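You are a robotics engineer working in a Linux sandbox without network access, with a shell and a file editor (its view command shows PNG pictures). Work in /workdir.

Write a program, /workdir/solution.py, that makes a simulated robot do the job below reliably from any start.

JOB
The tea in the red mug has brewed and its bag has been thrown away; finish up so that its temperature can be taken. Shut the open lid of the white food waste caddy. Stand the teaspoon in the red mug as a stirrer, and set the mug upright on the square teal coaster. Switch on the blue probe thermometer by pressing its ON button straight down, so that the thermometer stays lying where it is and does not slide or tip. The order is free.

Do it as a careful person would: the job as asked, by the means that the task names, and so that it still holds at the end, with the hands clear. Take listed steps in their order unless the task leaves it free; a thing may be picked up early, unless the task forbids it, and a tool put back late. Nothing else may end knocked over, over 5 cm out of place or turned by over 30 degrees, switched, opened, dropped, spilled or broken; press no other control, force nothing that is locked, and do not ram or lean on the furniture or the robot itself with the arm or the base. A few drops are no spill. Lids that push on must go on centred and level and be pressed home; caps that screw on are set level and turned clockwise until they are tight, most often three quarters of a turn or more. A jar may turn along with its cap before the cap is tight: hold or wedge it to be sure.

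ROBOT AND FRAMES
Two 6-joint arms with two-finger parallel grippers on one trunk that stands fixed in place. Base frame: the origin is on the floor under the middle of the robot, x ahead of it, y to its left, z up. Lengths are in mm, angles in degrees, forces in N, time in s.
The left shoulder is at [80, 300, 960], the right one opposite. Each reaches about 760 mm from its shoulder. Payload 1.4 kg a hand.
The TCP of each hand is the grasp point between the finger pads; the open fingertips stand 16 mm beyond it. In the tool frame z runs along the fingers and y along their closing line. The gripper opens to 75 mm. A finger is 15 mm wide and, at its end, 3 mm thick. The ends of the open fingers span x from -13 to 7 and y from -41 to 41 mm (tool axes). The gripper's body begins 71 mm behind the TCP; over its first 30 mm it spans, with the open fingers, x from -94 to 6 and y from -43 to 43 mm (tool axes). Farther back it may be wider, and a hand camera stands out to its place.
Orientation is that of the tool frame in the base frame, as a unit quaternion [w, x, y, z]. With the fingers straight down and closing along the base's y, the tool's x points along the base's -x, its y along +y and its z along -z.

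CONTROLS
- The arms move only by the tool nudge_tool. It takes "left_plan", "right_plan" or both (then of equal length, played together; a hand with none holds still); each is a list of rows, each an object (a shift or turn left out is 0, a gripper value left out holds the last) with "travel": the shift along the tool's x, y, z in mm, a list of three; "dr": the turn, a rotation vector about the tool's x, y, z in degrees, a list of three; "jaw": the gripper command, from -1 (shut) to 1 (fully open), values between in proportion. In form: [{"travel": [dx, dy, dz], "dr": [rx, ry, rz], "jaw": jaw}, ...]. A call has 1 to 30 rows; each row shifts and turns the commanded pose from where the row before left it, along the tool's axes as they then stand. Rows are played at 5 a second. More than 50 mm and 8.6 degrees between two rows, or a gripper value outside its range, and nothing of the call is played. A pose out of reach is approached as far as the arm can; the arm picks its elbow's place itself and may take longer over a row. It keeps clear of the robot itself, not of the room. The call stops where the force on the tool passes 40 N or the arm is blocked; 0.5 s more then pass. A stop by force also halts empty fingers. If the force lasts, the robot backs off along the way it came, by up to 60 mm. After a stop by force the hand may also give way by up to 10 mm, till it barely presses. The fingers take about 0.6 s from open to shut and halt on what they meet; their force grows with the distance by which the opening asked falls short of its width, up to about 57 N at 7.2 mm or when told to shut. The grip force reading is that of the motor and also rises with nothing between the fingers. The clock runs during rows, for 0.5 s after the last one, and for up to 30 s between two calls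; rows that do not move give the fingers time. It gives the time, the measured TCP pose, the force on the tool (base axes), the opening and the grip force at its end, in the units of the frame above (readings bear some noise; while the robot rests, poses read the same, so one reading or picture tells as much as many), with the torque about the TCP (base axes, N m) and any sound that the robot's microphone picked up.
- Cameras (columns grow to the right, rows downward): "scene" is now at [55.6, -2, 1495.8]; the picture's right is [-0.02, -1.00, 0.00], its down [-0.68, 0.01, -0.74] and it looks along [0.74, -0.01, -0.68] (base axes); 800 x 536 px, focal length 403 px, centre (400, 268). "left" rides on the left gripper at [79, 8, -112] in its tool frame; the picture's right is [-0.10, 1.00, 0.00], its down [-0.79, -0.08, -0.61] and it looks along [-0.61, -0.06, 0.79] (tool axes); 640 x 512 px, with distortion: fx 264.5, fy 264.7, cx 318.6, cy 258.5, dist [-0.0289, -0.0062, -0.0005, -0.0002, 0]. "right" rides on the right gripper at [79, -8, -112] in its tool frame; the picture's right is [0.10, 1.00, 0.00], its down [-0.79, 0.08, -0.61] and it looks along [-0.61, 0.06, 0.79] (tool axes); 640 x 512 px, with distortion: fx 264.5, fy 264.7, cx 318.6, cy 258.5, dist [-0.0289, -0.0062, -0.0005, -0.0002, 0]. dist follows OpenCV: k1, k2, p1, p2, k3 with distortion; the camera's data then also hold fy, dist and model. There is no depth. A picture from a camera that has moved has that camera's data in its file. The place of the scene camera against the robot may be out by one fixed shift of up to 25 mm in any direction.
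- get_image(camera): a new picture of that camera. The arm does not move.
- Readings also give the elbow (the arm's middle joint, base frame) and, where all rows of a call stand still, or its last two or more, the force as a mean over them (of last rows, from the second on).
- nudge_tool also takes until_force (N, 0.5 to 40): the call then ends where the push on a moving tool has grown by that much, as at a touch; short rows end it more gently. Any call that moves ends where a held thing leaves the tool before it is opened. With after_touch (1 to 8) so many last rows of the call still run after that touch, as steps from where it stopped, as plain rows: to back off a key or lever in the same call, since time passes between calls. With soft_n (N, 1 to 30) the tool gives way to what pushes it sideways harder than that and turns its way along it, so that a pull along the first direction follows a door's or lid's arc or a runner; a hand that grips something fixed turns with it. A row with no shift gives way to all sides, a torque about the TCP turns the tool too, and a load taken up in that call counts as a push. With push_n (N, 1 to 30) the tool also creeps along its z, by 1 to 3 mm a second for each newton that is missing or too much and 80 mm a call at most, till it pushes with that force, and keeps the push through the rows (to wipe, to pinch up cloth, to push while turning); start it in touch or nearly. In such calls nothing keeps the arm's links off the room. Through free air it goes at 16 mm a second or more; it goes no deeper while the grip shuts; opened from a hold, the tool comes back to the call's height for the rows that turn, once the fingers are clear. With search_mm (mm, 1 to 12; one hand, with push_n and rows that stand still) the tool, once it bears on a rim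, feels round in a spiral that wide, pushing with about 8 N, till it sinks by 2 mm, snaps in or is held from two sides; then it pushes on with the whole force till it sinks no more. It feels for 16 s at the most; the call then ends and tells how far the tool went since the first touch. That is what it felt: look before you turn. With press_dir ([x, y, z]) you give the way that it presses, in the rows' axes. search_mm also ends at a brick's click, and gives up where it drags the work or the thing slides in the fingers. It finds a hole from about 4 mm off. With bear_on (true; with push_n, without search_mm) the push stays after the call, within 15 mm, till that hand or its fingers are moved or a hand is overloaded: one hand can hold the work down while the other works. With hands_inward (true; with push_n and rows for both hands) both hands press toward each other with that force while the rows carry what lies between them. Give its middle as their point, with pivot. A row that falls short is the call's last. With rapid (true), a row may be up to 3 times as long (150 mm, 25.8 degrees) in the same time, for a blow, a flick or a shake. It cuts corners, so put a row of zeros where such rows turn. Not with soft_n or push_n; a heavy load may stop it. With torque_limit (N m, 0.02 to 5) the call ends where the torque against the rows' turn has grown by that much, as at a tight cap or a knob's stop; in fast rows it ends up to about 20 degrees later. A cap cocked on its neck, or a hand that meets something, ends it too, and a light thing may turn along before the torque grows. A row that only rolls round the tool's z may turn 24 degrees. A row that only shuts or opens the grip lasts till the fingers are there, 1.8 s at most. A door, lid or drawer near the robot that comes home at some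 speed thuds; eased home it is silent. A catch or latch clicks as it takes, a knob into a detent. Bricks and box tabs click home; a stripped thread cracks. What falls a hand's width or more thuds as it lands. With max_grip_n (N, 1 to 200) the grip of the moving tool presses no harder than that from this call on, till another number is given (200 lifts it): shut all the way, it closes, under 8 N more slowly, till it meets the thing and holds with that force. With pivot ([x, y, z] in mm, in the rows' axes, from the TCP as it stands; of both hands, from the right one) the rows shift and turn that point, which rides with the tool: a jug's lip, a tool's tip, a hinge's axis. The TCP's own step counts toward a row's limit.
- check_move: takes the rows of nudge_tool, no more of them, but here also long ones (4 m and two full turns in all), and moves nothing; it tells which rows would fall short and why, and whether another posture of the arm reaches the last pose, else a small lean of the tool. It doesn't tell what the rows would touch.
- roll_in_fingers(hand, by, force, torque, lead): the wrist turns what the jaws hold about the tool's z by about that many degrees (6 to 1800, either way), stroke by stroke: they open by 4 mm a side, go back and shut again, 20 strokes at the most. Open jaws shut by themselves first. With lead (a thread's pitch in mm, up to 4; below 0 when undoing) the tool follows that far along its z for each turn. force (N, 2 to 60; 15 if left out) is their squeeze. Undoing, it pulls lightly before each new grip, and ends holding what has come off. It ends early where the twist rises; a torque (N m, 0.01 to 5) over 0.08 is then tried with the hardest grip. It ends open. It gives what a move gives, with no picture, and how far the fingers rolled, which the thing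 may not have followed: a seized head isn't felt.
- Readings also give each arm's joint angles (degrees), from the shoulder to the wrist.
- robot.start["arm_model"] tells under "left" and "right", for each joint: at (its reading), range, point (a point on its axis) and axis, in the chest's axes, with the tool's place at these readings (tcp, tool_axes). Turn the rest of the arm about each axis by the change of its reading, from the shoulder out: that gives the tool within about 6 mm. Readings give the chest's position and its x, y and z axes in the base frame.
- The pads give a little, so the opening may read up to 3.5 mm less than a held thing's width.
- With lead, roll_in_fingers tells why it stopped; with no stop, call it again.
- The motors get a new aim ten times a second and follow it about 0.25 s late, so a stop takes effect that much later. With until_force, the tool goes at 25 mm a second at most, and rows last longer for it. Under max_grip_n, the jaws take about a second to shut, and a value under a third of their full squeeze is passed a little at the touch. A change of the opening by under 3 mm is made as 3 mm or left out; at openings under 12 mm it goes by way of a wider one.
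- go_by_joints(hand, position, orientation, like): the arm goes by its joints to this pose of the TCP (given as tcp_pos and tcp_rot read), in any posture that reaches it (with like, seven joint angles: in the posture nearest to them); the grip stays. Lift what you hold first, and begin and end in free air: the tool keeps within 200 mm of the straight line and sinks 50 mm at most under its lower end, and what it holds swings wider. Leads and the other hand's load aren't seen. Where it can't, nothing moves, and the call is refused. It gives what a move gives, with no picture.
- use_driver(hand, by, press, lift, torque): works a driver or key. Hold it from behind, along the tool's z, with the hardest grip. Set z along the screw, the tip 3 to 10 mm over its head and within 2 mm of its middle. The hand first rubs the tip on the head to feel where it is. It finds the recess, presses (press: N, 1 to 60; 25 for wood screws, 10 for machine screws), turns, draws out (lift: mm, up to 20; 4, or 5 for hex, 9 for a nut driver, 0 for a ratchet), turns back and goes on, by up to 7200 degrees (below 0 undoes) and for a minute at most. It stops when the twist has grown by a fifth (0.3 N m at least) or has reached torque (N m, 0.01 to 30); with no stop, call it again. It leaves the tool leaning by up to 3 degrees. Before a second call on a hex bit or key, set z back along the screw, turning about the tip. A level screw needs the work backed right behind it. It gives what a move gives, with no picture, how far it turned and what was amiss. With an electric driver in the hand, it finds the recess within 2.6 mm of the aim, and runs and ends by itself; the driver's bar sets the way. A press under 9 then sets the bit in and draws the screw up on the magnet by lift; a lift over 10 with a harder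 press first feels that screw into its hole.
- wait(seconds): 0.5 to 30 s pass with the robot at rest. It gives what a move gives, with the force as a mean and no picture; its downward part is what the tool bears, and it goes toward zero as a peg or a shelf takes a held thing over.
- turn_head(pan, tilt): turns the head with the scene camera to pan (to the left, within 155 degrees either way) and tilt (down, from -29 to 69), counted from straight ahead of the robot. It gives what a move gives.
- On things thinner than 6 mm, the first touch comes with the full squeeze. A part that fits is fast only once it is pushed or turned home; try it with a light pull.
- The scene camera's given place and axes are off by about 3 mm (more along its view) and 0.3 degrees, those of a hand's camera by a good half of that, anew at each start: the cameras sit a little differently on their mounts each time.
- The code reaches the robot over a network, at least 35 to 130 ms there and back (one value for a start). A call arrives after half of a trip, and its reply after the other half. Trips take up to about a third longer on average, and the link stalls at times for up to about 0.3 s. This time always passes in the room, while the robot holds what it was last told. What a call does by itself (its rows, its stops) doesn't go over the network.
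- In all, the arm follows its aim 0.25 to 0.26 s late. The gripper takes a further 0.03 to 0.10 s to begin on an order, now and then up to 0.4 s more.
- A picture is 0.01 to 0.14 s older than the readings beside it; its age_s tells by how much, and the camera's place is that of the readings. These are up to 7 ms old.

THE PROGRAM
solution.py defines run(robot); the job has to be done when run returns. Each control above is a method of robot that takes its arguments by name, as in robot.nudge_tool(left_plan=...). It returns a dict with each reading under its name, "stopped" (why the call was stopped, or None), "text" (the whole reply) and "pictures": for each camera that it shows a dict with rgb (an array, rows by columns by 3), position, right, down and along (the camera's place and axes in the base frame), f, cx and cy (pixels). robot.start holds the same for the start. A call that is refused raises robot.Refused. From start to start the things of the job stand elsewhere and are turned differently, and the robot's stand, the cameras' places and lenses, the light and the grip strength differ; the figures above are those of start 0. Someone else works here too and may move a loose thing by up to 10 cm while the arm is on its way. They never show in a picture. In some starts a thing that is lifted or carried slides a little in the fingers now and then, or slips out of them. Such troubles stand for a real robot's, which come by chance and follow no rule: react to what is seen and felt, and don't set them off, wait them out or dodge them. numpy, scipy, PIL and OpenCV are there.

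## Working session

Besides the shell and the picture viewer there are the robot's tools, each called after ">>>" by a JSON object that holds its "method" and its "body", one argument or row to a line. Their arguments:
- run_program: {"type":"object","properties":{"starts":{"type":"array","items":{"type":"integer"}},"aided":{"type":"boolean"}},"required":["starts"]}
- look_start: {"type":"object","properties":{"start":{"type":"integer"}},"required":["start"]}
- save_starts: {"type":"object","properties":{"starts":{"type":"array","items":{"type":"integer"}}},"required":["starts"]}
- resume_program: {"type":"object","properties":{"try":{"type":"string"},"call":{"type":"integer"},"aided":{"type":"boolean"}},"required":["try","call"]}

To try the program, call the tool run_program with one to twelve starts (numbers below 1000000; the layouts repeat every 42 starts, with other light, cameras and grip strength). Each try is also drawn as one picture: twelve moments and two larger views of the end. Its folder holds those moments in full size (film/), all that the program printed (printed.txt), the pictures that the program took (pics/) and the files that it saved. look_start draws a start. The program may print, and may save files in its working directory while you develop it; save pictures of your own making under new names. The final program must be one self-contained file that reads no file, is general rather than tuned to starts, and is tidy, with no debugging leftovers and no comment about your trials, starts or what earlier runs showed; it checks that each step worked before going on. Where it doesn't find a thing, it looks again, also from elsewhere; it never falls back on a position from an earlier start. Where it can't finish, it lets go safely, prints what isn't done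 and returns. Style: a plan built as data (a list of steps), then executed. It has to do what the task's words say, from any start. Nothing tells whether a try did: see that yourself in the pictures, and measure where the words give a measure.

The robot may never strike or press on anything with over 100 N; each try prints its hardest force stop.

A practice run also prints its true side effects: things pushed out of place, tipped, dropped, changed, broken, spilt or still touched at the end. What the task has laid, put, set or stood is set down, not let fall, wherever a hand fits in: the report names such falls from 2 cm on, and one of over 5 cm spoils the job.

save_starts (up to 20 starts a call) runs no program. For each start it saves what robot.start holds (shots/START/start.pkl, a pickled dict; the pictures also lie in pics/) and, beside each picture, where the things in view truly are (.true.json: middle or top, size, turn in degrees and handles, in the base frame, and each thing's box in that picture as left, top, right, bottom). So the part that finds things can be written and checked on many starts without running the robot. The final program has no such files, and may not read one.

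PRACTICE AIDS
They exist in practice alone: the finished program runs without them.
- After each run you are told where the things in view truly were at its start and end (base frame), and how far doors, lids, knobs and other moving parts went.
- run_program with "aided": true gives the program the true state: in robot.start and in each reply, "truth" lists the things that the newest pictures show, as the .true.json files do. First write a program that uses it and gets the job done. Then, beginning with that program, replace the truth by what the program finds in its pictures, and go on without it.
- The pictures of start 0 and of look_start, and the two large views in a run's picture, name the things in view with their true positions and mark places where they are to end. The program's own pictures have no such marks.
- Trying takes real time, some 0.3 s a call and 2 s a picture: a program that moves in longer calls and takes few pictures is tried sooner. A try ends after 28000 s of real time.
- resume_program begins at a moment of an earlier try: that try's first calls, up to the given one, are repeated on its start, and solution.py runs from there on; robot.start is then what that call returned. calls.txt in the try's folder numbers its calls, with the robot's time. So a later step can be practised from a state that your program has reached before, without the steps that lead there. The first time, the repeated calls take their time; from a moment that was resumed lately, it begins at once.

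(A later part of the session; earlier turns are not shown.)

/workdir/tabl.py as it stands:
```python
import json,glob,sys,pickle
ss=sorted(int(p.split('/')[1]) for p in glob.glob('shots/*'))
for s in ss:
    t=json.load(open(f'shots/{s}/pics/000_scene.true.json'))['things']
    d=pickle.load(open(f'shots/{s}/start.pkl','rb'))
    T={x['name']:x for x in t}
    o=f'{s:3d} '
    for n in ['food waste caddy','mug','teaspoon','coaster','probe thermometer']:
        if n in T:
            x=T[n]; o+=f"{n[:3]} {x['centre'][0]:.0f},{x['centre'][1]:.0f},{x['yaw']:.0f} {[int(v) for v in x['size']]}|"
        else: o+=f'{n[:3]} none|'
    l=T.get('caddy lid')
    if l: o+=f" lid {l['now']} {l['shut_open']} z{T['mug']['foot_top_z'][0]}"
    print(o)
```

```bash
cd /workdir && cat src/90_job.py dev/trace.py dev/common.py dev/show.py build.sh; ls runs
```

```text
# ---------------------------------------------------------------- the steps

def arms_are_calibrated(kitchen):
    return len(kitchen.lookouts) == len(kitchen.hands)


def calibrate_arms(kitchen):
    for hand in kitchen.hands:
        if hand not in kitchen.lookouts:
            kitchen.calibrate(hand)


def worktop_is_surveyed(kitchen):
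    return bool(kitchen.room)


def survey_worktop(kitchen):
    """Finds the larger things and the worktop's edge, and makes the cameras agree on them."""
    kitchen.robot.turn_head(pan=0, tilt=45)
    kitchen.front = front_edge(kitchen.scene())
    kitchen.glance(kitchen.scene(), ["mug", "caddy", "coaster", "thermometer"])
    kitchen.overview("mug", "caddy")
    kitchen.align(kitchen.scene())
    for thing in kitchen.things.values():
        thing.pose = None
    view = kitchen.scene()
    kitchen.front = front_edge(view) + 7
    kitchen.glance(view, VANTAGES)
    kitchen.overview("mug", "caddy")
    kitchen.room = make_room(kitchen.front, kitchen.things["caddy"])


def easiest(kitchen, tools, costs, touching):
    """The hand and the index of the cheapest among rows of tool poses, all of which it has to take."""
    totals = np.array([kitchen.strain(hand, tools, opening=0, touching=touching).max(axis=1) + costs
                       for hand in kitchen.hands])
    if not np.isfinite(totals).any():
        raise Trouble(f"cannot reach the {touching[0]}")
    side, index = np.unravel_index(totals.argmin(), totals.shape)
    return kitchen.hands[side], index


def hover_over(kitchen, spot, touching):
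    """Brings shut fingertips, as upright as they can be, over a spot; gives the hand and its axes."""
    heading, pitch, roll = grid(range(-90, 91, 6), range(8, 100, 3), (-60, -30, 0, 30, 60))
    rot = aimed(heading, pitch, roll)[:, None]
    tools = Pose(spot - fingertip(rot) + np.outer([0, 26], UP), np.repeat(rot, 2, axis=1))
    hand, index = easiest(kitchen, tools, pitch / 8 + np.abs(roll) / 60, touching)
    hand.set_jaws(0)
    kitchen.reach(hand, tools.pick((index, 1)))
    hand.way_out = 30 * UP
    return hand, rot[index, 0]


def press_down(hand, rot, spot, forces):
    """Sets the fingertips on a spot and presses straight down, harder and harder until it clicks."""
    tool = Pose(spot - fingertip(rot), rot)
    hand.heard = ""
    for height in (10, 3):
        hand.go(tool + height * UP, step=4)
        hand.settle(tool + height * UP)
    hand.go(tool + -1 * UP, step=2)
    for force in forces:
        if "click" in hand.heard:
            break
        hand.exert(-force * UP)
    hand.leave()


def lid_is_shut(kitchen):
    kitchen.overview("caddy")
    view, caddy, lid = kitchen.inspect("caddy"), kitchen.things["caddy"], kitchen.things["lid"]
    angle, support = lid_opening(view, lid, caddy)
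    if support < 0.4:
        raise Trouble("cannot make out the lid")
    kitchen.lid_angle, lid.pose = angle, caddy.pose @ lid_pose(angle)
    return angle < 2


def pull_lid(kitchen):
    """Lays the shut fingers over the lid's tab and draws it down along its arc."""
    caddy, lid = kitchen.things["caddy"], kitchen.things["lid"]
    angles = np.linspace(kitchen.lid_angle, 0, int(kitchen.lid_angle / 8) + 2)
    heading, pitch = grid(range(-40, 41, 4), range(70, 120, 2))
    rot = aimed(heading[:, None], pitch[:, None] - 0.3 * (LID_OPEN - angles))
    arcs = Pose((caddy.pose @ lid_pose(angles)).carry([LID_TAB])[:, 0] - apply(rot, [9, 0, 4]), rot)
    above = np.outer(angles == angles[0], 14 * UP)
    hand, index = easiest(kitchen, arcs + above, pitch / 5 + np.abs(heading) / 40, ["lid", "caddy"])
    arc, back = arcs.pick(index), -along(heading[index])
    hand.set_jaws(0)
    kitchen.reach(hand, arc.pick(0) + (60 * back + 14 * UP))
    hand.settle(arc.pick(0) + (60 * back + 14 * UP), within=3)
    fix = snap(hand.look(), lid, [caddy], [4, 4, 4, 0.3, 0.3, 0.3], reaches=(14, 9, 6, 3, 2))
    if fix.support < 0.45:
        raise Trouble("the lid is not where it was")
    arc, hand.way_out = arc + (fix.pose.pos - lid.pose.pos), 45 * back + 20 * UP
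    hand.go(arc.pick(0) + 14 * UP, step=10)
    hand.settle(arc.pick(0) + 14 * UP, within=2.5, tries=3)
    hand.go(arc.pick(0), step=4)
    hand.exert(-3 * UP)
    hand.follow(np.vstack([hand.angles(straight(arc.pick(i - 1), arc.pick(i), 6)) for i in range(1, len(angles))]))
    hand.leave()


def shut_lid(kitchen):
    if kitchen.lid_angle > 20:
        pull_lid(kitchen)
        if lid_is_shut(kitchen) and kitchen.lid_angle < 0.7 or kitchen.lid_angle > 20:
            return
    top = kitchen.things["lid"].pose.carry([LID_TOP])[0]
    press_down(*hover_over(kitchen, top, ["lid"]), top, [2, 4])


def mug_is_on_coaster(kitchen):
    kitchen.overview("mug", "coaster")
    mug, coaster = kitchen.things["mug"], kitchen.things["coaster"]
    if apart(mug.pose, coaster.pose) > 60:
        kitchen.inspect("coaster")
    view = kitchen.inspect("mug")
    if apart(mug.pose, coaster.pose) < 60:
        pose = kitchen.spot(view, "coaster")
        if pose is not None:
            kitchen.note("coaster", pose, view)
    return apart(mug.pose, coaster.pose) < 10


def move_mug(kitchen):
    x, y, _ = kitchen.things["coaster"].pose.pos
    goals = lying(x, y, np.arange(0, 360, 7.5), WORKTOP + COASTER_HEIGHT)
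    goals = Pose(np.broadcast_to(goals.pos, (len(goals.rot), 3)), goals.rot)
    mug = kitchen.things["mug"]
    goals = goals.pick(kitchen.room_for(mug, goals, but=["coaster"]) > 8)
    move(kitchen, mug, mug_handling(), goals, np.tile(14 * UP, (len(goals.pos), 1)), kitchen.things["coaster"])


def spoon_is_in_mug(kitchen):
    spoon = kitchen.things["spoon"]
    if spoon.pose is not None and spoon.pose.tilt > 40:
        kitchen.inspect("mug")
        return True
    kitchen.overview("spoon")
    kitchen.inspect("spoon")
    return False


def move_spoon(kitchen):
    """Stands the spoon on the mug's floor, bowl down."""
    spoon, mug, handling = kitchen.things["spoon"], kitchen.things["mug"], spoon_handling()
    heading, lean = grid(range(-90, 91, 10), (-24, -16, -8, 0, 8, 16, 24))
    rot = aimed(heading, 90 - lean) @ aimed(180, 0).T
    aside = 43 * np.tan(np.radians(lean))[:, None] * along(heading)
    goals = Pose(mug.pose.pos + MUG_FLOOR * UP - aside - apply(rot, SPOON_TIP), rot)
    move(kitchen, spoon, handling, goals, aside + 104 * UP, mug)


def thermometer_is_on(kitchen):
    return kitchen.switched_on


def press_button(kitchen):
    kitchen.overview("thermometer")
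    kitchen.inspect("thermometer")
    thermometer = kitchen.things["thermometer"]
    hand, rot = hover_over(kitchen, thermometer.pose.carry([BUTTON])[0], ["thermometer", "worktop"])
    kitchen.track(hand, "thermometer")
    try:
        press_down(hand, rot, thermometer.pose.carry([BUTTON])[0], [2, 3.5, 5, 7, 9, 12, 15, 19, 24])
    finally:
        kitchen.switched_on = "click" in hand.heard


# ---------------------------------------------------------------- the plan

# A step's check looks whether its goal holds; until it does, the action is taken, so many times at the most.
Step = namedtuple("Step", "goal check action tries")

PREPARATION = [
    Step("calibrate the arms", arms_are_calibrated, calibrate_arms, 3),
    Step("survey the worktop", worktop_is_surveyed, survey_worktop, 3),
]
JOB = [
    Step("shut the caddy's lid", lid_is_shut, shut_lid, 5),
    Step("set the mug on the coaster", mug_is_on_coaster, move_mug, 7),
    Step("stand the teaspoon in the mug", spoon_is_in_mug, move_spoon, 8),
    Step("switch on the thermometer", thermometer_is_on, press_button, 4),
]


def withdraw(kitchen):
    """Sets down whatever is still held, and takes both arms out of the way."""
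    for _ in range(3):
        try:
            for hand in kitchen.hands:
                if hand.load:
                    lowest = (hand.pose() @ hand.load[1]).carry(hand.load[0].parts[0].points)[:, 2].min()
                    hand.go(hand.pose() + (WORKTOP - lowest) * UP, step=5, force=np.zeros(3))
                    let_go(hand, 32, 55 * UP)
                hand.leave()
            return kitchen.park()
        except Trouble as trouble:
            print(f"While withdrawing: {trouble}")


def carry_out(kitchen, step):
    kitchen.setbacks = 0
    for remaining in range(step.tries, -1, -1):
        try:
            if step.check(kitchen):
                return True
            if remaining:
                step.action(kitchen)
        except Trouble as trouble:
            print(f"While trying to {step.goal}: {trouble}")
            kitchen.setbacks += 1
            withdraw(kitchen)
    return False


def run(robot):
    kitchen, undone = Kitchen(robot), JOB
    if all(carry_out(kitchen, step) for step in PREPARATION):
        undone = [step for step in JOB if not carry_out(kitchen, step)]
    withdraw(kitchen)
    print("Not done: " + "; ".join(step.goal for step in undone) if undone else "The job is done.")
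LOG=[]; NOW={'T':{}, 't':0}
def tt(): return f"{NOW['t']:4.0f}"
class Spy:
    def __init__(s,r): s.r=r; s.start=r.start; s.Refused=r.Refused
    def __getattr__(s,n):
        f=getattr(s.r,n)
        def g(**k):
            o=f(**k); NOW['t']=o.get('t',NOW['t'])
            if o.get('truth'): NOW['T']={**NOW['T'],**truth_poses(o['truth'])}
            if o.get('heard'): print(tt(),'  heard',o['heard'])
            return o
        return g
def err(name,pose):
    T=NOW['T'].get(name)
    if pose is None or T is None: return ''
    y=wrap(pose.yaw-T[2]); y=wrap(4*y)/4 if name=='coaster' else y
    return f"err {(pose.pos-[T[0],T[1],T[3]]).round().astype(int).tolist()} yaw {y:.0f} tilt {pose.tilt:.0f}/{T[4]:.0f}"
import sys as _s
def keep(cam,view,hand=None):
    f=_s._getframe(2); K=NOW['K']
    LOG.append(dict(cam=cam,why=f.f_code.co_name,name=f.f_locals.get('name'),view=pack(view),T=dict(NOW['T']),t=NOW['t'],front=K.front,
      poses={n:t.pose and tuple(t.pose) for n,t in K.things.items()},here=hand and hand.here,tool=hand and tuple(hand.pose()),load=hand and hand.load and hand.load[0].name))
_look=Hand.look
def look(s): v=_look(s); keep(s.side,v,s); return v
Hand.look=look
_scene=Kitchen.scene
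def scene(s): v=_scene(s); keep('scene',v); return v
Kitchen.scene=scene
_init=Kitchen.__init__
def init(s,r): _init(s,r); NOW['K']=s
Kitchen.__init__=init
_bf=best_fit
def best_fit(fits):
    f=_bf(fits); NOW['sup']=f.support; return f
_note=Kitchen.note
def note(s,name,pose,view,hand=None):
    b=s.things[name].pose; _note(s,name,pose,view,hand); why=_s._getframe(1).f_code.co_name
    if s.room: print(tt(),f"  #{len(LOG)-1} {why} {name} {hand.side[0] if hand else 'S'} sup {NOW['sup']:.2f} dz {pose.pos[2]-s.things[name].pose.pos[2]:.0f} moved {apart(b,pose) if b else 0:.0f}",err(name,s.things[name].pose))
Kitchen.note=note
_al=Kitchen.align
def align(s,v):
    o=[h.offset for h in s.hands]; _al(s,v); print(tt(),'align',s.scene_shift,[a-h.offset for a,h in zip(o,s.hands)],[h.errors[3:] for h in s.hands])
Kitchen.align=align
_fm=first_move
def first_move(K,thing,*a):
    hand,grasp,place,entry,final=r=_fm(K,thing,*a); A=thing.pose@grasp.tool; B=place@grasp.tool
    print(tt(),f"MOVE {thing.name} {hand.side} at {grasp.tool.pos.round()} p{180-A.tilt:.0f} open {grasp.opening} lifts {grasp.lifts} -> {place.pos.round()} yaw {place.yaw:.0f} p{180-B.tilt:.0f} final {final}"); return r
_snap=snap
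def snap(*a,**k):
    f=_snap(*a,**k); NOW['snap']=NOW['sup']=f.support
    if _s._getframe(1).f_code.co_name=='pull_lid': print(tt(),f"  #{len(LOG)-1} lid track {f.support:.2f}",f.pose.pos-a[1].pose.pos)
    return f
_rf=refine
def refine(*a):
    f=_rf(*a); NOW['sup']=f.support; return f
_ea=easiest
def easiest(K,tools,*a):
    h,i=_ea(K,tools,*a); print(tt(),'EASIEST',a[1],h.side,'p%.0f'%(180-tools.pick((i,0)).tilt)); return h,i
_ch=check_hold
def check_hold(K,hand):
    th,h0=hand.load; _ch(K,hand); d=h0.undone()@hand.load[1]
    print(tt(),f"  #{len(LOG)-1} hold w {hand.opening} sup {NOW['snap']:.2f} shift {d.pos.round()} turn {to_vector(d.rot).round()} z {th.pose.pos[2]:.0f}",err(th.name,th.pose))
_lo=lid_opening
def lid_opening(*a):
    r=_lo(*a); print(tt(),f"  lid {r[0]:.1f} sup {r[1]:.2f} true {NOW['T'].get('lid')}"); return r
_pd=press_down
def press_down(hand,rot,*a):
    _pd(hand,rot,*a); print(tt(),'PRESSED',hand.side,'p%.0f'%(180-Pose(0,rot).tilt),NOW.get('F'))
_ex=Hand.exert
def exert(s,force,rows=2):
    _ex(s,force,rows)
    if force.any(): NOW['F']=force[2]
Hand.exert=exert
_run=run
def run(robot):
    if robot.start.get('truth'): NOW['T']=truth_poses(robot.start['truth'])
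    try: _run(Spy(robot))
    finally: print(tt(),'END',len(LOG)); pickle.dump(LOG,open('log.pkl','wb'))

import pickle
np.set_printoptions(precision=1,suppress=True,linewidth=160)
def truth_poses(truth):
    out={}
    for t in truth:
        n=t['name']; c=np.array(t['centre'],float)
        if n=='mug':
            c=c-19.5*along(t['yaw']); out['mug']=(c[0],c[1],t['yaw'],t['foot_top_z'][0],t['tilt'])
        if n=='probe thermometer': c=c-57.5*along(t['yaw'])
        if n in('coaster','teaspoon','probe thermometer'):
            out[{'teaspoon':'spoon','probe thermometer':'thermometer'}.get(n,n)]=(c[0],c[1],t['yaw'],t['foot_top_z'][0],t['tilt'])
        if n=='food waste caddy': out['caddy']=(c[0],c[1],t['yaw']+90,t['foot_top_z'][0],t['tilt'])
        if n=='caddy lid': out['lid']=t['now']; out.setdefault('caddy',(t['pivot'][0]-30,t['pivot'][1],0,900,0))
    return out
def pack(view):
    d={k:v for k,v in view.__dict__.items() if k in('focal','centre','radial')}
    d['pose']=tuple(view.pose); d['rgb']=cv2.imencode('.png',view.rgb)[1]; d['clear']=cv2.imencode('.png',view.clear)[1]; return d
def unpack(d):
    h,w=cv2.imdecode(d['clear'],0).shape
    v=View(dict(rgb=cv2.imdecode(d['rgb'],1),right=[1,0,0],down=[0,1,0],along=[0,0,1],position=[0,0,0],f=1,cx=0,cy=0))
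    v.focal,v.centre,v.radial=d['focal'],d['centre'],d['radial']; v.pose=Pose(*d['pose']); v.clear=cv2.imdecode(d['clear'],0); return v
# show.py run idx[:name] ...  -> whole pictures with the believed things drawn
exec(open('/workdir/dev/lib.py').read())
def getlog(run): return pickle.load(open(glob.glob(f'/workdir/runs/{run}*/log.pkl')[0],'rb'))
class FK(Kitchen):
    def __init__(s,e):
        Space.__init__(s); s.front=e['front']; s.lid_angle=75
        for n,p in e['poses'].items(): s.things[n].pose=p and Pose(*p)
        if s.front and s.things['caddy'].pose is not None: s.room=make_room(s.front,s.things['caddy'])
def whole(e,scale=.75,lines=True):
    v=unpack(e['view']); K=FK(e)
    im=(255*(v.rgb[...,::-1]/255.)**.75).astype(np.uint8); im[v.clear==0]//=2
    if lines:
      for t in K.known():
        if (v.pose.local(t.corners())[:,2]>10).all(): draw(im,v,t)
    if im.shape[1]==800: im=im[12:524,80:720]
    return cv2.resize(im,None,fx=scale,fy=scale,interpolation=cv2.INTER_AREA)
if __name__=='__main__' and len(sys.argv)>2:
    ims=[]
    for a in sys.argv[1:]:
        if '_' in a: L=getlog(a); continue
        ims.append(label(whole(L[int(a)]),a+' '+L[int(a)]['why']))
    sheet(ims,min(4,len(ims)))
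#!/bin/bash
# build.sh files... -> solution.py
cat "$@" > /workdir/solution.py
003_start0
004_start0
004_start3
004_start4
005_start6
006_start2
006_start6
007_start1
007_start6
008_start5
009_start14
009_start2
010_start0
011_start11
011_start17
011_start19
011_start22
011_start30
011_start7
012_start8
013_start19
013_start3
```

```bash
cd /workdir && cat dev/lib.py dev/t_scene.py dev/t_plan.py; cat runs/013_start3/printed.txt; nproc; free -g
```

```text
import glob,pickle,json,sys,time
for f in sorted(glob.glob('/workdir/src/*.py')): exec(compile(open(f).read(),f,'exec'))
exec(open('/workdir/dev/common.py').read())
MAKE=dict(mug=make_mug,coaster=make_coaster,thermometer=make_thermometer,spoon=make_spoon,caddy=make_caddy,lid=make_lid)
def draw(im,view,thing,col=(0,255,255),s=1,off=(0,0)):
    eye=thing.pose.local(view.pose.pos)
    for p in thing.parts:
        for e in p.outline(eye):
            q=(view.project(thing.pose.carry(e))+.5-off)*s-.5
            if np.abs(q).max()<5000: cv2.line(im,tuple((q[0]*16).astype(int)),tuple((q[1]*16).astype(int)),col,1,cv2.LINE_AA,4)
def crop(view,thing,size=380,others=(),gamma=.7,pad=1.25,lines=True):
    q=view.project(thing.corners()); q=np.clip(q,-50,850); c=(q.min(0)+q.max(0))/2; r=(q.max(0)-q.min(0)).max()/2*pad; s=size/(2*r); off=c-r
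    M=np.array([[s,0,(.5-off[0])*s-.5],[0,s,(.5-off[1])*s-.5]])
    im=cv2.warpAffine((255*(view.rgb[...,::-1]/255.)**gamma).astype(np.uint8),M,(size,size),flags=cv2.INTER_CUBIC)
    if lines: draw(im,view,thing,(0,255,255),s,off)
    for o in others: draw(im,view,o,(255,0,255),s,off)
    return im
def sheet(ims,cols,out='/tmp/s.png'):
    while len(ims)%cols: ims.append(ims[0]*0)
    cv2.imwrite(out,np.vstack([np.hstack(ims[i:i+cols]) for i in range(0,len(ims),cols)]))
def label(im,t): cv2.putText(im,t,(3,13),0,.42,(0,255,0)); return im
def dots(view,thing,others=(),size=380,pad=1.15):
    q=view.project(thing.corners()); q=np.clip(q,-50,850); c=(q.min(0)+q.max(0))/2; r=(q.max(0)-q.min(0)).max()/2*pad; s=size/(2*r); off=c-r
    im=crop(view,thing,size,pad=pad,lines=False); line=contour(view,thing,others)
    for p,v in zip(line.pixels,clarity(view,line.pixels,line) if len(line.pixels) else []):
        cv2.circle(im,tuple((((p+.5-off)*s-.5)*16).astype(int)),24,(0,int(255*v),int(255*(1-v*v))),-1,cv2.LINE_AA,4)
    return im
exec(open('/workdir/dev/lib.py').read())
def load(s):
    st=pickle.load(open(f'shots/{s}/start.pkl','rb')); T=truth_poses(json.load(open(f'shots/{s}/pics/000_scene.true.json'))['things'])
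    class R: start=st
    v=View(st['pictures']['scene'])
    for side in('left','right'):
        h=Hand(R,side); m,r=h.balls(h.here,75)
        for c,q in zip(m,r): v.hide(c+q*1.1*unit(box([-1]*3,[1]*3)),3)
    return v,T
if __name__=='__main__' and len(sys.argv)>1:
  for s in eval(sys.argv[1]):
    v,T=load(s); oth=[]; o=f'{s:2d} '; t=time.time()
    for n in sys.argv[2].split(','):
        th=MAKE[n](); F=sorted([f for f in hunt(v,th,oth) if f.pose.pos[0]>T['caddy'][0]-300 and (n!='spoon' or f.pose.pos[1]<T['caddy'][1]+150)],key=lambda f:-f.support)
        if not F: o+=f'|{n[:3]} none'; continue
        f=F[0]; e=f.pose.pos-lying(*T[n][:4]).pos; y=wrap(f.pose.yaw-T[n][2]); y=wrap(y*4)/4 if n=='coaster' else y
        sec=max([g.support for g in F if norm(g.pose.pos-f.pose.pos)>25]+[0])
        o+=f'|{n[:3]} {e[0]:3.0f},{e[1]:3.0f},{y:4.0f} {f.support:.2f}/{sec:.2f} '
        oth.append(th.at(f.pose))
    print(o,'%.0f'%(front_edge(v)-T['caddy'][0]+285),flush=True)
exec(open('/workdir/dev/lib.py').read())
def world(s):
    st=pickle.load(open(f'shots/{s}/start.pkl','rb')); T=truth_poses(json.load(open(f'shots/{s}/pics/000_scene.true.json'))['things'])
    class R: start=st
    K=Kitchen(R)
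    for n,t in K.things.items():
        if n!='lid': t.pose=lying(*T[n][:4])
    K.things['lid'].pose=K.things['caddy'].pose@lid_pose(0)
    K.front=T['caddy'][0]-285; K.room=make_room(K.front,K.things['caddy']); return K
def fake_move(K,thing,handling,goals,entries,target):
    hand,grasp,place,entry,final=first_move(K,thing,handling,goals,entries)
    a=thing.pose@grasp.tool; b=place@grasp.tool
    K.log+=f" {hand.side[0].upper()}({grasp.tool.pos[0]:.0f},p{180-a.tilt:.0f}{'' if grasp.lifts else ' drag'}{' short' if grasp.opening==36 else ''}{' handle' if grasp.opening==40 else ''})"+(f">p{180-b.tilt:.0f}" if final else f">{place.pos[0]:.0f},{place.pos[1]:.0f},{place.yaw:.0f}")
    hand.load=thing,grasp.tool.undone(); hand.opening=10; hand.follow=lambda *a,**k:None; entry=entry*grasp.lifts
    hand.here=hand.angles(a+handling.height*UP*grasp.lifts)
    try:
        if place.tilt>40: K.travel(hand,b+entry)
    except Trouble as e: K.log+=' NOWAY'
    hand.load=None; thing.pose=place; K.final=final
move=fake_move
if len(sys.argv)>1:
  for s in eval(sys.argv[1]):
    K=world(s); K.log=f'{s:2d}'; t=time.time()
    for act in (move_mug,move_spoon):
        K.final=False; K.log+=' |'
        try:
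            for i in range(4):
                act(K)
                if K.final: break
        except Trouble as e: K.log+=' FAIL'
    print(K.log,'%.0fs'%(time.time()-t),flush=True)
  30 align [ 3.6 11.4  1.6] [array([1. , 0.1, 3.5]), array([-1.6, -1.6,  0. ])] [array([-3.1, -0.8,  0.6]), array([-0.7,  0.7,  2.2])]
  55   #13 inspect caddy r sup 0.82 dz -1 moved 3 err [0, 4, 0] yaw 2 tilt 0/0
  55   lid 74.9 sup 0.87 true 75.0
  55 EASIEST ['lid', 'caddy'] left p86
  68   #14 lid track 0.73 [-5.2 -3.   0.4]
  80   heard thud
  96   #16 inspect caddy r sup 0.76 dz -1 moved 1 err [1, 6, 0] yaw 2 tilt 0/0
  96   lid -0.7 sup 0.73 true -0.0
 109   #18 inspect caddy l sup 0.82 dz -2 moved 6 err [4, 1, 0] yaw -1 tilt 0/0
 109   lid -0.1 sup 0.73 true -0.0
 119   #20 inspect coaster r sup 0.99 dz 0 moved 0 err [4, -1, 0] yaw 1 tilt 0/0
 122   #21 inspect mug r sup 0.75 dz 2 moved 3 err [5, 0, 0] yaw 0 tilt 0/0
 122 MOVE mug right at [-19.  29.  83.] p58 open 32 lifts True -> [ 654. -290.  906.] yaw 128 p58 final True
 126   #22 track mug r sup 0.71 dz 1 moved 4 err [4, -4, 0] yaw 1 tilt 0/0
 145   #23 hold w 9.8 sup 0.41 shift [0. 0. 0.] turn [0. 0. 0.] z 916 err [-1, -4, 4] yaw 8 tilt 0/2
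 150   #24 hold w 9.8 sup 0.46 shift [0. 0. 0.] turn [0. 0. 0.] z 914 err [-2, -6, 4] yaw 7 tilt 1/3
 164   #26 glance mug S sup 0.77 dz -12 moved 24 err [5, -2, 0] yaw -2 tilt 0/0
 169   #27 inspect mug r sup 0.74 dz -5 moved 3 err [8, 0, 0] yaw -0 tilt 0/0
 169   #27 mug_is_on_coaster coaster S sup 0.98 dz 0 moved 1 err [4, -1, 0] yaw 1 tilt 0/0
 169 MOVE mug right at [-20.  28.  78.] p50 open 32 lifts True -> [ 655. -290.  906.] yaw 120 p50 final True
 172   #28 track mug r sup 0.68 dz 3 moved 4 err [5, -3, 0] yaw 0 tilt 0/0
 185   #29 hold w 9.8 sup 0.44 shift [0. 0. 0.] turn [0. 0. 0.] z 925 err [-3, -5, 5] yaw 7 tilt 1/3
 186   #30 hold w 9.8 sup 0.49 shift [0. 0. 0.] turn [0. 0. 0.] z 916 err [-3, -2, 5] yaw 7 tilt 1/2
 202   #32 glance mug S sup 0.78 dz -12 moved 24 err [5, -3, 0] yaw -1 tilt 0/0
 207   #33 inspect mug r sup 0.72 dz -4 moved 3 err [7, 0, 0] yaw -1 tilt 0/0
 207   #33 mug_is_on_coaster coaster S sup 0.99 dz 1 moved 1 err [5, -1, 0] yaw 1 tilt 0/0
 218   #35 inspect spoon l sup 0.71 dz 6 moved 2 err [1, 0, 0] yaw -0 tilt 0/0
 218 MOVE spoon left at [-47.   0.  16.] p10 open 30 lifts True -> [424. 210. 900.] yaw 80 p10 final False
 230   #36 track spoon l sup 0.89 dz -1 moved 3 err [1, 3, 0] yaw 0 tilt 0/0
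 243   #37 hold w 11.3 sup 0.34 shift [0. 0. 0.] turn [0. 0. 0.] z 926 err [1, 4, -2] yaw 0 tilt 1/0
 251   #38 hold w 11.3 sup 0.63 shift [-0.  1.  3.] turn [ 0. -0.  0.] z 930 err [1, 0, 1] yaw 0 tilt 1/1
 271   #41 inspect spoon l sup 0.86 dz 1 moved 1 err [1, 2, 0] yaw 0 tilt 0/0
 271 MOVE spoon left at [-4. -0. 16.] p20 open 30 lifts True -> [464.  90. 900.] yaw 100 p20 final False
 276   #42 track spoon l sup 0.82 dz -2 moved 5 err [3, 6, 0] yaw -0 tilt 0/0
 291   #43 hold w 8.2 sup 0.77 shift [-3. -0.  1.] turn [-0. -0. -0.] z 926 err [3, 3, 0] yaw -0 tilt 0/0
 294   #44 hold w 8.2 sup 0.94 shift [-1. -0.  0.] turn [-0.  1. -0.] z 928 err [3, 2, 2] yaw -0 tilt 1/1
 314   #47 inspect spoon l sup 0.98 dz 2 moved 3 err [0, 0, 0] yaw 1 tilt 0/0
 314 MOVE spoon right at [-49.   0.  16.] p28 open 30 lifts True -> [ 670. -290.  979.] yaw -0 p70 final True
While trying to stand the teaspoon in the mug: the spoon is not where it was
 338   #50 inspect spoon l sup 0.97 dz -1 moved 0 err [1, 0, 0] yaw 1 tilt 0/0
 338 MOVE spoon right at [-49.   0.  16.] p28 open 30 lifts True -> [ 670. -290.  979.] yaw -0 p70 final True
While trying to stand the teaspoon in the mug: the spoon is not where it was
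 363   #53 inspect spoon l sup 0.97 dz 0 moved 0 err [1, 0, 0] yaw 1 tilt 0/0
 363 MOVE spoon right at [-46.   0.  16.] p20 open 30 lifts True -> [ 674. -290.  979.] yaw -117 p70 final True
While trying to stand the teaspoon in the mug: the spoon is not where it was
 388   #56 inspect spoon l sup 0.97 dz -0 moved 0 err [1, 0, 0] yaw 1 tilt 0/0
 388 MOVE spoon right at [-51.   0.  15.] p35 open 30 lifts True -> [ 670. -290.  979.] yaw -0 p63 final True
While trying to stand the teaspoon in the mug: the spoon is not where it was
 413   #59 inspect spoon l sup 0.97 dz 0 moved 0 err [1, 0, 0] yaw 1 tilt 0/0
 413 MOVE spoon right at [-46.   0.  16.] p20 open 30 lifts True -> [ 674. -290.  979.] yaw -117 p70 final True
While trying to stand the teaspoon in the mug: the spoon is not where it was
 438   #62 inspect spoon l sup 0.98 dz 0 moved 0 err [0, 0, 0] yaw 1 tilt 0/0
 438 MOVE spoon right at [-51.   0.  15.] p35 open 30 lifts True -> [ 670. -290.  979.] yaw -0 p63 final True
While trying to stand the teaspoon in the mug: the spoon is not where it was
 463   #65 inspect spoon l sup 0.96 dz -1 moved 0 err [1, 0, 0] yaw 1 tilt 0/0
 472   #67 inspect thermometer r sup 0.96 dz 1 moved 1 err [2, 0, 0] yaw -0 tilt 0/0
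 472 EASIEST ['thermometer', 'worktop'] right p8
 476   #68 track thermometer r sup 0.90 dz -0 moved 0 err [2, 0, 0] yaw -1 tilt 0/0
 488   heard click
 491 PRESSED right p8 -2.0
Not done: stand the teaspoon in the mug
 495 END 69
2
               total        used        free      shared  buff/cache   available
Mem:               3           0           3           0           0           3
Swap:              0           0           0
```

```bash
cd /workdir && cat runs/013_start19/printed.txt; cat runs/012_start8/printed.txt; python3 tabl.py 2>/dev/null | head -40
```

```text
  30 align [-0.1 12.7  3.1] [array([  0.5,   2.6, -10.2]), array([-0.5, -5.3,  1.9])] [array([ 5.1, -0.3, -3.3]), array([ 0.3,  1.3, -2.9])]
  49   #13 inspect caddy l sup 0.83 dz -7 moved 4 err [2, -6, 0] yaw -1 tilt 0/0
  49   lid 71.8 sup 0.93 true 75.0
  49 EASIEST ['lid', 'caddy'] left p89
  57   #14 lid track 0.78 [-2.7 -0.7  8.6]
  71   heard thud
  86   #16 inspect caddy r sup 0.75 dz 1 moved 6 err [3, 0, 0] yaw 1 tilt 0/0
  86   lid 0.2 sup 0.77 true -0.0
  98   #18 inspect caddy l sup 0.83 dz 5 moved 11 err [10, -8, 0] yaw -1 tilt 0/0
  98   lid -0.2 sup 0.74 true -0.0
 107   #20 inspect coaster r sup 0.98 dz -0 moved 4 err [-1, -3, 0] yaw 0 tilt 0/0
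 118   #21 inspect mug l sup 0.81 dz 2 moved 4 err [7, -8, 0] yaw -1 tilt 0/0
 118 MOVE mug left at [  2. -32.  91.] p66 open 36 lifts False -> [661. -30. 900.] yaw -80 p66 final False
 124   #22 track mug l sup 0.79 dz -3 moved 4 err [10, -4, 0] yaw 12 tilt 0/0
While trying to set the mug on the coaster: a pose is out of the left arm's reach
 146   #24 inspect coaster r sup 0.98 dz 1 moved 2 err [-2, -5, 0] yaw 0 tilt 0/0
 156   #25 inspect mug l sup 0.76 dz 4 moved 5 err [7, -8, 0] yaw -1 tilt 0/0
 156 MOVE mug left at [  2. -32.  91.] p66 open 36 lifts False -> [661. -30. 900.] yaw -80 p66 final False
 161   #26 track mug l sup 0.79 dz -0 moved 4 err [9, -5, 0] yaw 11 tilt 0/0
While trying to set the mug on the coaster: a pose is out of the left arm's reach
 183   #28 inspect coaster r sup 0.99 dz -0 moved 0 err [-2, -5, 0] yaw -0 tilt 0/0
 193   #29 inspect mug l sup 0.77 dz -0 moved 4 err [9, -8, 0] yaw -1 tilt 0/0
 193 MOVE mug left at [-33.   1.  94.] p73 open 36 lifts False -> [661. -30. 900.] yaw -80 p73 final False
 202   #30 track mug l sup 0.60 dz 1 moved 4 err [8, -4, 0] yaw -0 tilt 0/0
 217   #31 hold w 4.8 sup 0.42 shift [0. 0. 0.] turn [0. 0. 0.] z 902 err [15, 5, 2] yaw 11 tilt 0/0
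 221   #32 hold w 4.8 sup 0.43 shift [0. 0. 0.] turn [0. 0. 0.] z 901 err [14, -1, 1] yaw 11 tilt 1/1
 242   #35 inspect coaster r sup 0.98 dz 0 moved 0 err [-2, -5, 0] yaw 0 tilt 0/0
 245   #36 inspect mug r sup 0.79 dz -0 moved 11 err [2, -1, 0] yaw 2 tilt 0/0
 245 MOVE mug right at [-30. -15.  83.] p58 open 32 lifts True -> [ 699. -302.  906.] yaw -105 p58 final True
 250   #37 track mug r sup 0.60 dz 1 moved 3 err [0, -3, 0] yaw 0 tilt 0/0
 261   #38 hold w 11.0 sup 0.44 shift [0. 0. 0.] turn [0. 0. 0.] z 917 err [1, -2, 5] yaw -0 tilt 1/1
 267   #39 hold w 11.0 sup 0.38 shift [0. 0. 0.] turn [0. 0. 0.] z 924 err [2, -5, 5] yaw -1 tilt 1/2
 299   #44 inspect mug r sup 0.73 dz -1 moved 1 err [2, -6, 0] yaw 1 tilt 0/0
 299   #44 mug_is_on_coaster coaster S sup 0.97 dz 1 moved 3 err [0, -7, 0] yaw -0 tilt 0/0
 312   #46 inspect spoon l sup 0.67 dz -1 moved 2 err [6, -3, 0] yaw 1 tilt 0/0
 312 MOVE spoon left at [-4. -0. 15.] p40 open 30 lifts True -> [476.  30. 900.] yaw 80 p40 final False
 322   #47 track spoon l sup 0.97 dz 0 moved 1 err [4, -3, 0] yaw -1 tilt 0/0
 332   #48 hold w 8.2 sup 0.76 shift [-4.  0.  4.] turn [-0.  4.  0.] z 932 err [3, -4, 3] yaw -0 tilt 4/2
 338   #49 hold w 8.2 sup 0.85 shift [-1. -0. -2.] turn [-0. -2.  0.] z 926 err [2, -4, 1] yaw 0 tilt 3/3
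 359   #52 inspect spoon l sup 0.82 dz -0 moved 3 err [5, -5, 0] yaw 0 tilt 0/0
 359 MOVE spoon right at [-32.   0.  15.] p40 open 30 lifts True -> [561. -90. 900.] yaw -40 p40 final False
 371   #53 track spoon r sup 0.89 dz 5 moved 8 err [-2, -8, 0] yaw -0 tilt 0/0
 385   #54 hold w 10.3 sup 0.63 shift [1. 0. 1.] turn [ 0. -0.  1.] z 926 err [-2, -9, 2] yaw -1 tilt 0/1
 393   #55 hold w 10.3 sup 0.82 shift [-3. -0.  1.] turn [ 0.  0. -0.] z 901 err [-8, 1, 2] yaw -0 tilt 6/7
While trying to stand the teaspoon in the mug: a pose is out of the right arm's reach
 404   #57 glance spoon S sup 0.92 dz 0 moved 17 err [3, -4, 0] yaw 1 tilt 0/0
 410   #58 inspect spoon r sup 0.62 dz -2 moved 8 err [-5, -3, 0] yaw 0 tilt 0/0
 410 MOVE spoon right at [-46.   0.  16.] p20 open 30 lifts True -> [ 709. -300.  979.] yaw -117 p70 final True
 420   #59 track spoon r sup 0.95 dz 5 moved 5 err [0, -3, 0] yaw 0 tilt 0/0
 432   #60 hold w 11.4 sup 0.98 shift [ 3. -1.  2.] turn [-0. -2. -1.] z 928 err [1, -6, -1] yaw -0 tilt 1/1
 439   #61 hold w 11.4 sup 0.72 shift [1. 0. 0.] turn [ 0.  2. -0.] z 1081 err [1, -6, 60] yaw 3 tilt 92/91
 455   #63 inspect mug r sup 0.59 dz -8 moved 2 err [2, -5, 0] yaw 1 tilt 0/0
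 462   #64 glance spoon S sup 0.80 dz 85 moved 22 err [119, -57, -11] yaw 106 tilt 0/74
 469   #65 inspect thermometer r sup 0.92 dz -0 moved 7 err [-3, -3, 0] yaw -0 tilt 0/0
 469 EASIEST ['thermometer', 'worktop'] right p14
 473   #66 track thermometer r sup 0.95 dz 1 moved 1 err [-3, -4, 0] yaw -0 tilt 0/0
 481   heard click
 484 PRESSED right p14 -3.5
The job is done.
 489 END 67
  30 align [16.1 -1.9  1.7] [array([0.1, 1.6, 2.2]), array([-2. , -1.3, -7.7])] [array([-2.9,  2. ,  1.4]), array([ 5.4,  1.8, -1.5])]
  72   #13 inspect caddy l sup 0.90 dz -2 moved 1 err [-1, 2, 0] yaw -1 tilt 0/0
  72   lid 59.8 sup 0.65 true 75.0
While trying to shut the caddy's lid: the caddy is not where it was
  95   #16 inspect caddy r sup 0.88 dz 2 moved 3 err [1, 0, 0] yaw 0 tilt 0/0
  95   lid 74.6 sup 0.95 true 75.0
While trying to shut the caddy's lid: the caddy is not where it was
 123   #19 inspect caddy l sup 0.89 dz -0 moved 3 err [-2, 2, 0] yaw -1 tilt 0/0
 123   lid 63.4 sup 0.65 true 75.0
While trying to shut the caddy's lid: the caddy is not where it was
 144   #22 inspect caddy r sup 0.89 dz -2 moved 4 err [2, 3, 0] yaw 1 tilt 0/0
 144   lid 75.2 sup 0.94 true 75.0
While trying to shut the caddy's lid: the caddy is not where it was
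 172   #25 inspect caddy l sup 0.89 dz 1 moved 4 err [-2, 2, 0] yaw -1 tilt 0/0
 172   lid 60.6 sup 0.66 true 75.0
While trying to shut the caddy's lid: the caddy is not where it was
 194   #28 inspect caddy r sup 0.87 dz 1 moved 4 err [1, 2, 0] yaw 0 tilt 0/0
 194   lid 74.7 sup 0.95 true 75.0
 211   #30 inspect coaster r sup 1.01 dz 1 moved 4 err [1, 5, 0] yaw 0 tilt 0/0
 213   #31 inspect mug r sup 0.78 dz 1 moved 3 err [0, 1, 0] yaw 0 tilt 0/0
 213 MOVE mug right at [ 19. -31.  78.] p50 open 32 lifts True -> [ 688. -204.  906.] yaw -22 p50 final True
 220   #32 track mug r sup 0.77 dz -0 moved 1 err [0, 1, 0] yaw -3 tilt 0/0
 234   #33 hold w 8.4 sup 0.71 shift [ 8. -1. -1.] turn [-2. -2.  2.] z 916 err [0, 2, 6] yaw 12 tilt 3/2
 238   #34 hold w 8.4 sup 0.76 shift [ 1.  1. -2.] turn [-1.  0. -1.] z 921 err [5, 3, 5] yaw 12 tilt 2/0
 261   #37 inspect mug r sup 0.73 dz 1 moved 2 err [1, 3, 0] yaw 1 tilt 0/0
 261   #37 mug_is_on_coaster coaster S sup 1.01 dz -2 moved 2 err [-1, 3, 0] yaw 0 tilt 0/0
 277   #39 inspect spoon l sup 0.85 dz 6 moved 2 err [-1, -1, 0] yaw 0 tilt 0/0
 277 MOVE spoon right at [-46.   0.  16.] p20 open 30 lifts True -> [ 693. -203.  979.] yaw -107 p70 final True
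While trying to stand the teaspoon in the mug: the spoon is not where it was
 311   #42 inspect spoon l sup 0.93 dz -8 moved 306 err [162, 259, 0] yaw -106 tilt 0/0
 323   #44 glance spoon S sup 0.90 dz 6 moved 306 err [0, 1, 0] yaw 1 tilt 0/0
 332   #45 inspect spoon l sup 0.94 dz -8 moved 322 err [176, 271, 0] yaw -106 tilt 0/0
While trying to stand the teaspoon in the mug: cannot get a close view of the spoon
 340   #46 glance spoon S sup 0.93 dz 6 moved 324 err [0, 1, 0] yaw 1 tilt 0/0
 349   #47 inspect spoon l sup 0.84 dz 15 moved 3 err [-1, -1, 0] yaw 0 tilt 0/0
 349 MOVE spoon right at [-46.   0.  16.] p20 open 30 lifts True -> [ 693. -203.  979.] yaw -107 p70 final True
While trying to stand the teaspoon in the mug: the spoon is not where it was
 383   #50 inspect spoon l sup 0.86 dz -2 moved 298 err [156, 253, 0] yaw -105 tilt 0/0
 396   #52 glance spoon S sup 0.93 dz 6 moved 298 err [0, 1, 0] yaw 1 tilt 0/0
 405   #53 inspect spoon l sup 0.84 dz 3 moved 2 err [-1, 0, 0] yaw 0 tilt 0/0
 405 MOVE spoon right at [-46.   0.  16.] p20 open 30 lifts True -> [ 693. -203.  979.] yaw -107 p70 final True
While trying to stand the teaspoon in the mug: the spoon is not where it was
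 436   #56 inspect spoon l sup 0.84 dz 0 moved 0 err [-1, 0, 0] yaw 0 tilt 0/0
 436 MOVE spoon right at [-51.   0.  15.] p35 open 30 lifts True -> [ 690. -203.  979.] yaw 10 p63 final True
 448   #57 track spoon r sup 0.71 dz 2 moved 4 err [-3, 4, 0] yaw 1 tilt 0/0
 462   #58 hold w 11.4 sup 0.62 shift [ 4. -5.  3.] turn [-4. -2.  8.] z 932 err [3, 5, 1] yaw 8 tilt 5/0
 468   #59 hold w 11.4 sup 0.84 shift [ 0.  6. -2.] turn [ 1. -3. -7.] z 1079 err [5, 3, 68] yaw 15 tilt 95/97
 487   #61 inspect mug r sup 0.73 dz -2 moved 1 err [2, 2, 0] yaw 1 tilt 0/0
 500   #63 inspect thermometer r sup 1.03 dz -6 moved 3 err [-1, 3, 0] yaw 0 tilt 0/0
 505   #64 track thermometer r sup 1.07 dz 3 moved 1 err [-1, 2, 0] yaw 0 tilt 0/0
 514   heard click
 516 PRESSED right p8 -3.5
Not done: shut the caddy's lid
 520 END 65
  0 foo 660,200,-90 [186, 134, 215]|mug 643,-1,-178 [117, 78, 92]|tea 402,82,111 [134, 28, 9]|coa 537,-219,155 [95, 95, 6]|pro 427,-207,81 [215, 32, 16]| lid 75.0 [0.0, 75.0] z900.0
  1 foo 660,300,-90 [186, 134, 215]|mug 607,-5,71 [117, 78, 92]|tea 466,67,143 [134, 28, 9]|coa 643,-228,-83 [95, 95, 6]|pro 432,-161,-126 [215, 32, 16]| lid 75.0 [0.0, 75.0] z900.0
  2 foo 710,150,-90 [186, 134, 215]|mug 534,-42,46 [117, 78, 92]|tea 526,79,162 [134, 28, 9]|coa 723,-271,-129 [95, 95, 6]|pro 483,-273,-104 [215, 32, 16]| lid 75.0 [0.0, 75.0] z900.0
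  3 foo 660,250,-90 [186, 134, 215]|mug 661,-84,162 [117, 78, 92]|tea 488,111,-42 [134, 28, 9]|coa 650,-289,14 [95, 95, 6]|pro 476,-250,-66 [215, 32, 16]| lid 75.0 [0.0, 75.0] z900.0
  4 foo 660,200,-90 [186, 134, 215]|mug 684,20,161 [117, 78, 92]|tea 433,-21,-150 [134, 28, 9]|coa 636,-284,78 [95, 95, 6]|pro 481,-314,-68 [215, 32, 16]| lid 75.0 [0.0, 75.0] z900.0
  5 foo 660,200,-90 [186, 134, 215]|mug 634,-41,-167 [117, 78, 92]|tea 432,138,-22 [134, 28, 9]|coa 605,-207,-110 [95, 95, 6]|pro 451,-225,86 [215, 32, 16]| lid 75.0 [0.0, 75.0] z900.0
  6 foo 660,200,-90 [186, 134, 215]|mug 706,-37,-15 [117, 78, 92]|tea 423,69,121 [134, 28, 9]|coa 540,-173,172 [95, 95, 6]|pro 450,-198,-94 [215, 32, 16]| lid 75.0 [0.0, 75.0] z900.0
  7 foo 710,250,-90 [186, 134, 215]|mug 710,94,-176 [117, 78, 92]|tea 453,20,120 [134, 28, 9]|coa 699,-172,59 [95, 95, 6]|pro 541,-139,-88 [215, 32, 16]| lid 75.0 [0.0, 75.0] z900.0
  8 foo 660,100,-90 [186, 134, 215]|mug 539,-226,-34 [117, 78, 92]|tea 451,28,99 [134, 28, 9]|coa 687,-209,7 [95, 95, 6]|pro 402,-378,-97 [215, 32, 16]| lid 75.0 [0.0, 75.0] z900.0
  9 foo 660,150,-90 [186, 134, 215]|mug 649,-180,-106 [117, 78, 92]|tea 514,-95,-172 [134, 28, 9]|coa 628,-397,149 [95, 95, 6]|pro 428,-323,-116 [215, 32, 16]| lid 75.0 [0.0, 75.0] z900.0
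 10 foo 660,200,-90 [186, 134, 215]|mug 571,-114,3 [117, 78, 92]|tea 553,51,16 [134, 28, 9]|coa 667,-311,49 [95, 95, 6]|pro 436,-297,-55 [215, 32, 16]| lid 75.0 [0.0, 75.0] z900.0
 11 foo none|mug 584,-193,-1 [117, 78, 92]|tea 426,-104,89 [134, 28, 9]|coa 723,-272,-97 [95, 95, 6]|pro 486,-436,-123 [215, 32, 16]| lid 75.0 [0.0, 75.0] z900.0
 12 foo 660,150,-90 [186, 134, 215]|mug 690,-90,47 [117, 78, 92]|tea 488,-56,63 [134, 28, 9]|coa 687,-337,-23 [95, 95, 6]|pro 464,-350,-82 [215, 32, 16]| lid 75.0 [0.0, 75.0] z900.0
 13 foo 660,150,-90 [186, 134, 215]|mug 558,-50,105 [117, 78, 92]|tea 457,74,-90 [134, 28, 9]|coa 578,-246,-26 [95, 95, 6]|pro 431,-341,-104 [215, 32, 16]| lid 75.0 [0.0, 75.0] z900.0
 14 foo 660,200,-90 [186, 134, 215]|mug 657,-22,113 [117, 78, 92]|tea 429,122,110 [134, 28, 9]|coa 670,-298,73 [95, 95, 6]|pro 497,-205,119 [215, 32, 16]| lid 75.0 [0.0, 75.0] z900.0
 15 foo 660,200,-90 [186, 134, 215]|mug 608,47,-173 [117, 78, 92]|tea 473,30,92 [134, 28, 9]|coa 576,-181,135 [95, 95, 6]|pro 419,-195,-102 [215, 32, 16]| lid 75.0 [0.0, 75.0] z900.0
 16 foo 660,250,-90 [186, 134, 215]|mug 629,30,-94 [117, 78, 92]|tea 511,32,62 [134, 28, 9]|coa 626,-307,119 [95, 95, 6]|pro 459,-205,-113 [215, 32, 16]| lid 75.0 [0.0, 75.0] z900.0
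 17 foo 660,300,-90 [186, 134, 215]|mug 523,117,117 [117, 78, 92]|tea 391,89,-90 [134, 28, 9]|coa 696,-163,-83 [95, 95, 6]|pro 477,-119,-178 [215, 32, 16]| lid 75.0 [0.0, 75.0] z900.0
 18 foo 660,200,-90 [186, 134, 215]|mug 616,-34,-180 [117, 78, 92]|tea 484,45,-47 [134, 28, 9]|coa 638,-213,90 [95, 95, 6]|pro 498,-250,-69 [215, 32, 16]| lid 75.0 [0.0, 75.0] z900.0
 19 foo 710,250,-90 [186, 134, 215]|mug 758,44,-58 [117, 78, 92]|tea 605,71,160 [134, 28, 9]|coa 701,-297,96 [95, 95, 6]|pro 507,-223,-90 [215, 32, 16]| lid 75.0 [0.0, 75.0] z900.0
 20 foo 660,250,-90 [186, 134, 215]|mug 559,33,-28 [117, 78, 92]|tea 403,17,117 [134, 28, 9]|coa 674,-124,-42 [95, 95, 6]|pro 451,-179,166 [215, 32, 16]| lid 75.0 [0.0, 75.0] z900.0
 21 foo 660,200,-90 [186, 134, 215]|mug 644,-60,8 [117, 78, 92]|tea 493,74,-17 [134, 28, 9]|coa 617,-244,-155 [95, 95, 6]|pro 476,-228,-75 [215, 32, 16]| lid 75.0 [0.0, 75.0] z900.0
 22 foo 710,350,-90 [186, 134, 215]|mug 728,167,93 [117, 78, 92]|tea 600,119,-168 [134, 28, 9]|coa 743,-64,-55 [95, 95, 6]|pro 491,-40,48 [215, 32, 16]| lid 75.0 [0.0, 75.0] z900.0
 23 foo 660,250,-90 [186, 134, 215]|mug 595,15,93 [117, 78, 92]|tea 452,-11,150 [134, 28, 9]|coa 663,-300,-157 [95, 95, 6]|pro 476,-173,45 [215, 32, 16]| lid 75.0 [0.0, 75.0] z900.0
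 24 foo 660,200,-90 [186, 134, 215]|mug 523,-18,-152 [117, 78, 92]|tea 403,-83,77 [134, 28, 9]|coa 617,-234,-150 [95, 95, 6]|pro 427,-311,-104 [215, 32, 16]| lid 75.0 [0.0, 75.0] z900.0
 25 foo 660,200,-90 [186, 134, 215]|mug 657,-38,-44 [117, 78, 92]|tea 419,27,-99 [134, 28, 9]|coa 691,-319,29 [95, 95, 6]|pro 500,-197,158 [215, 32, 16]| lid 75.0 [0.0, 75.0] z900.0
 26 foo 660,150,-90 [186, 134, 215]|mug 559,-85,66 [117, 78, 92]|tea 431,3,89 [134, 28, 9]|coa 716,-281,-63 [95, 95, 6]|pro 510,-334,-107 [215, 32, 16]| lid 75.0 [0.0, 75.0] z900.0
 27 foo 660,250,-90 [186, 134, 215]|mug 610,47,-89 [117, 78, 92]|tea 498,143,-1 [134, 28, 9]|coa 594,-135,86 [95, 95, 6]|pro 442,-164,-96 [215, 32, 16]| lid 75.0 [0.0, 75.0] z900.0
 28 foo 660,200,-90 [186, 134, 215]|mug 640,18,-125 [117, 78, 92]|tea 490,139,110 [134, 28, 9]|coa 639,-176,-55 [95, 95, 6]|pro 472,-319,-72 [215, 32, 16]| lid 75.0 [0.0, 75.0] z900.0
 29 foo 710,200,-90 [186, 134, 215]|mug 724,-114,-46 [117, 78, 92]|tea 549,175,29 [134, 28, 9]|coa 695,-267,-124 [95, 95, 6]|pro 472,-185,-92 [215, 32, 16]| lid 75.0 [0.0, 75.0] z900.0
 30 foo 660,300,-90 [186, 134, 215]|mug 592,-53,45 [117, 78, 92]|tea 436,8,29 [134, 28, 9]|coa 695,-242,9 [95, 95, 6]|pro 472,-177,-13 [215, 32, 16]| lid 75.0 [0.0, 75.0] z900.0
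 31 foo 660,200,-90 [186, 134, 215]|mug 662,27,-12 [117, 78, 92]|tea 509,60,-52 [134, 28, 9]|coa 696,-293,-112 [95, 95, 6]|pro 495,-196,72 [215, 32, 16]| lid 75.0 [0.0, 75.0] z900.0
```

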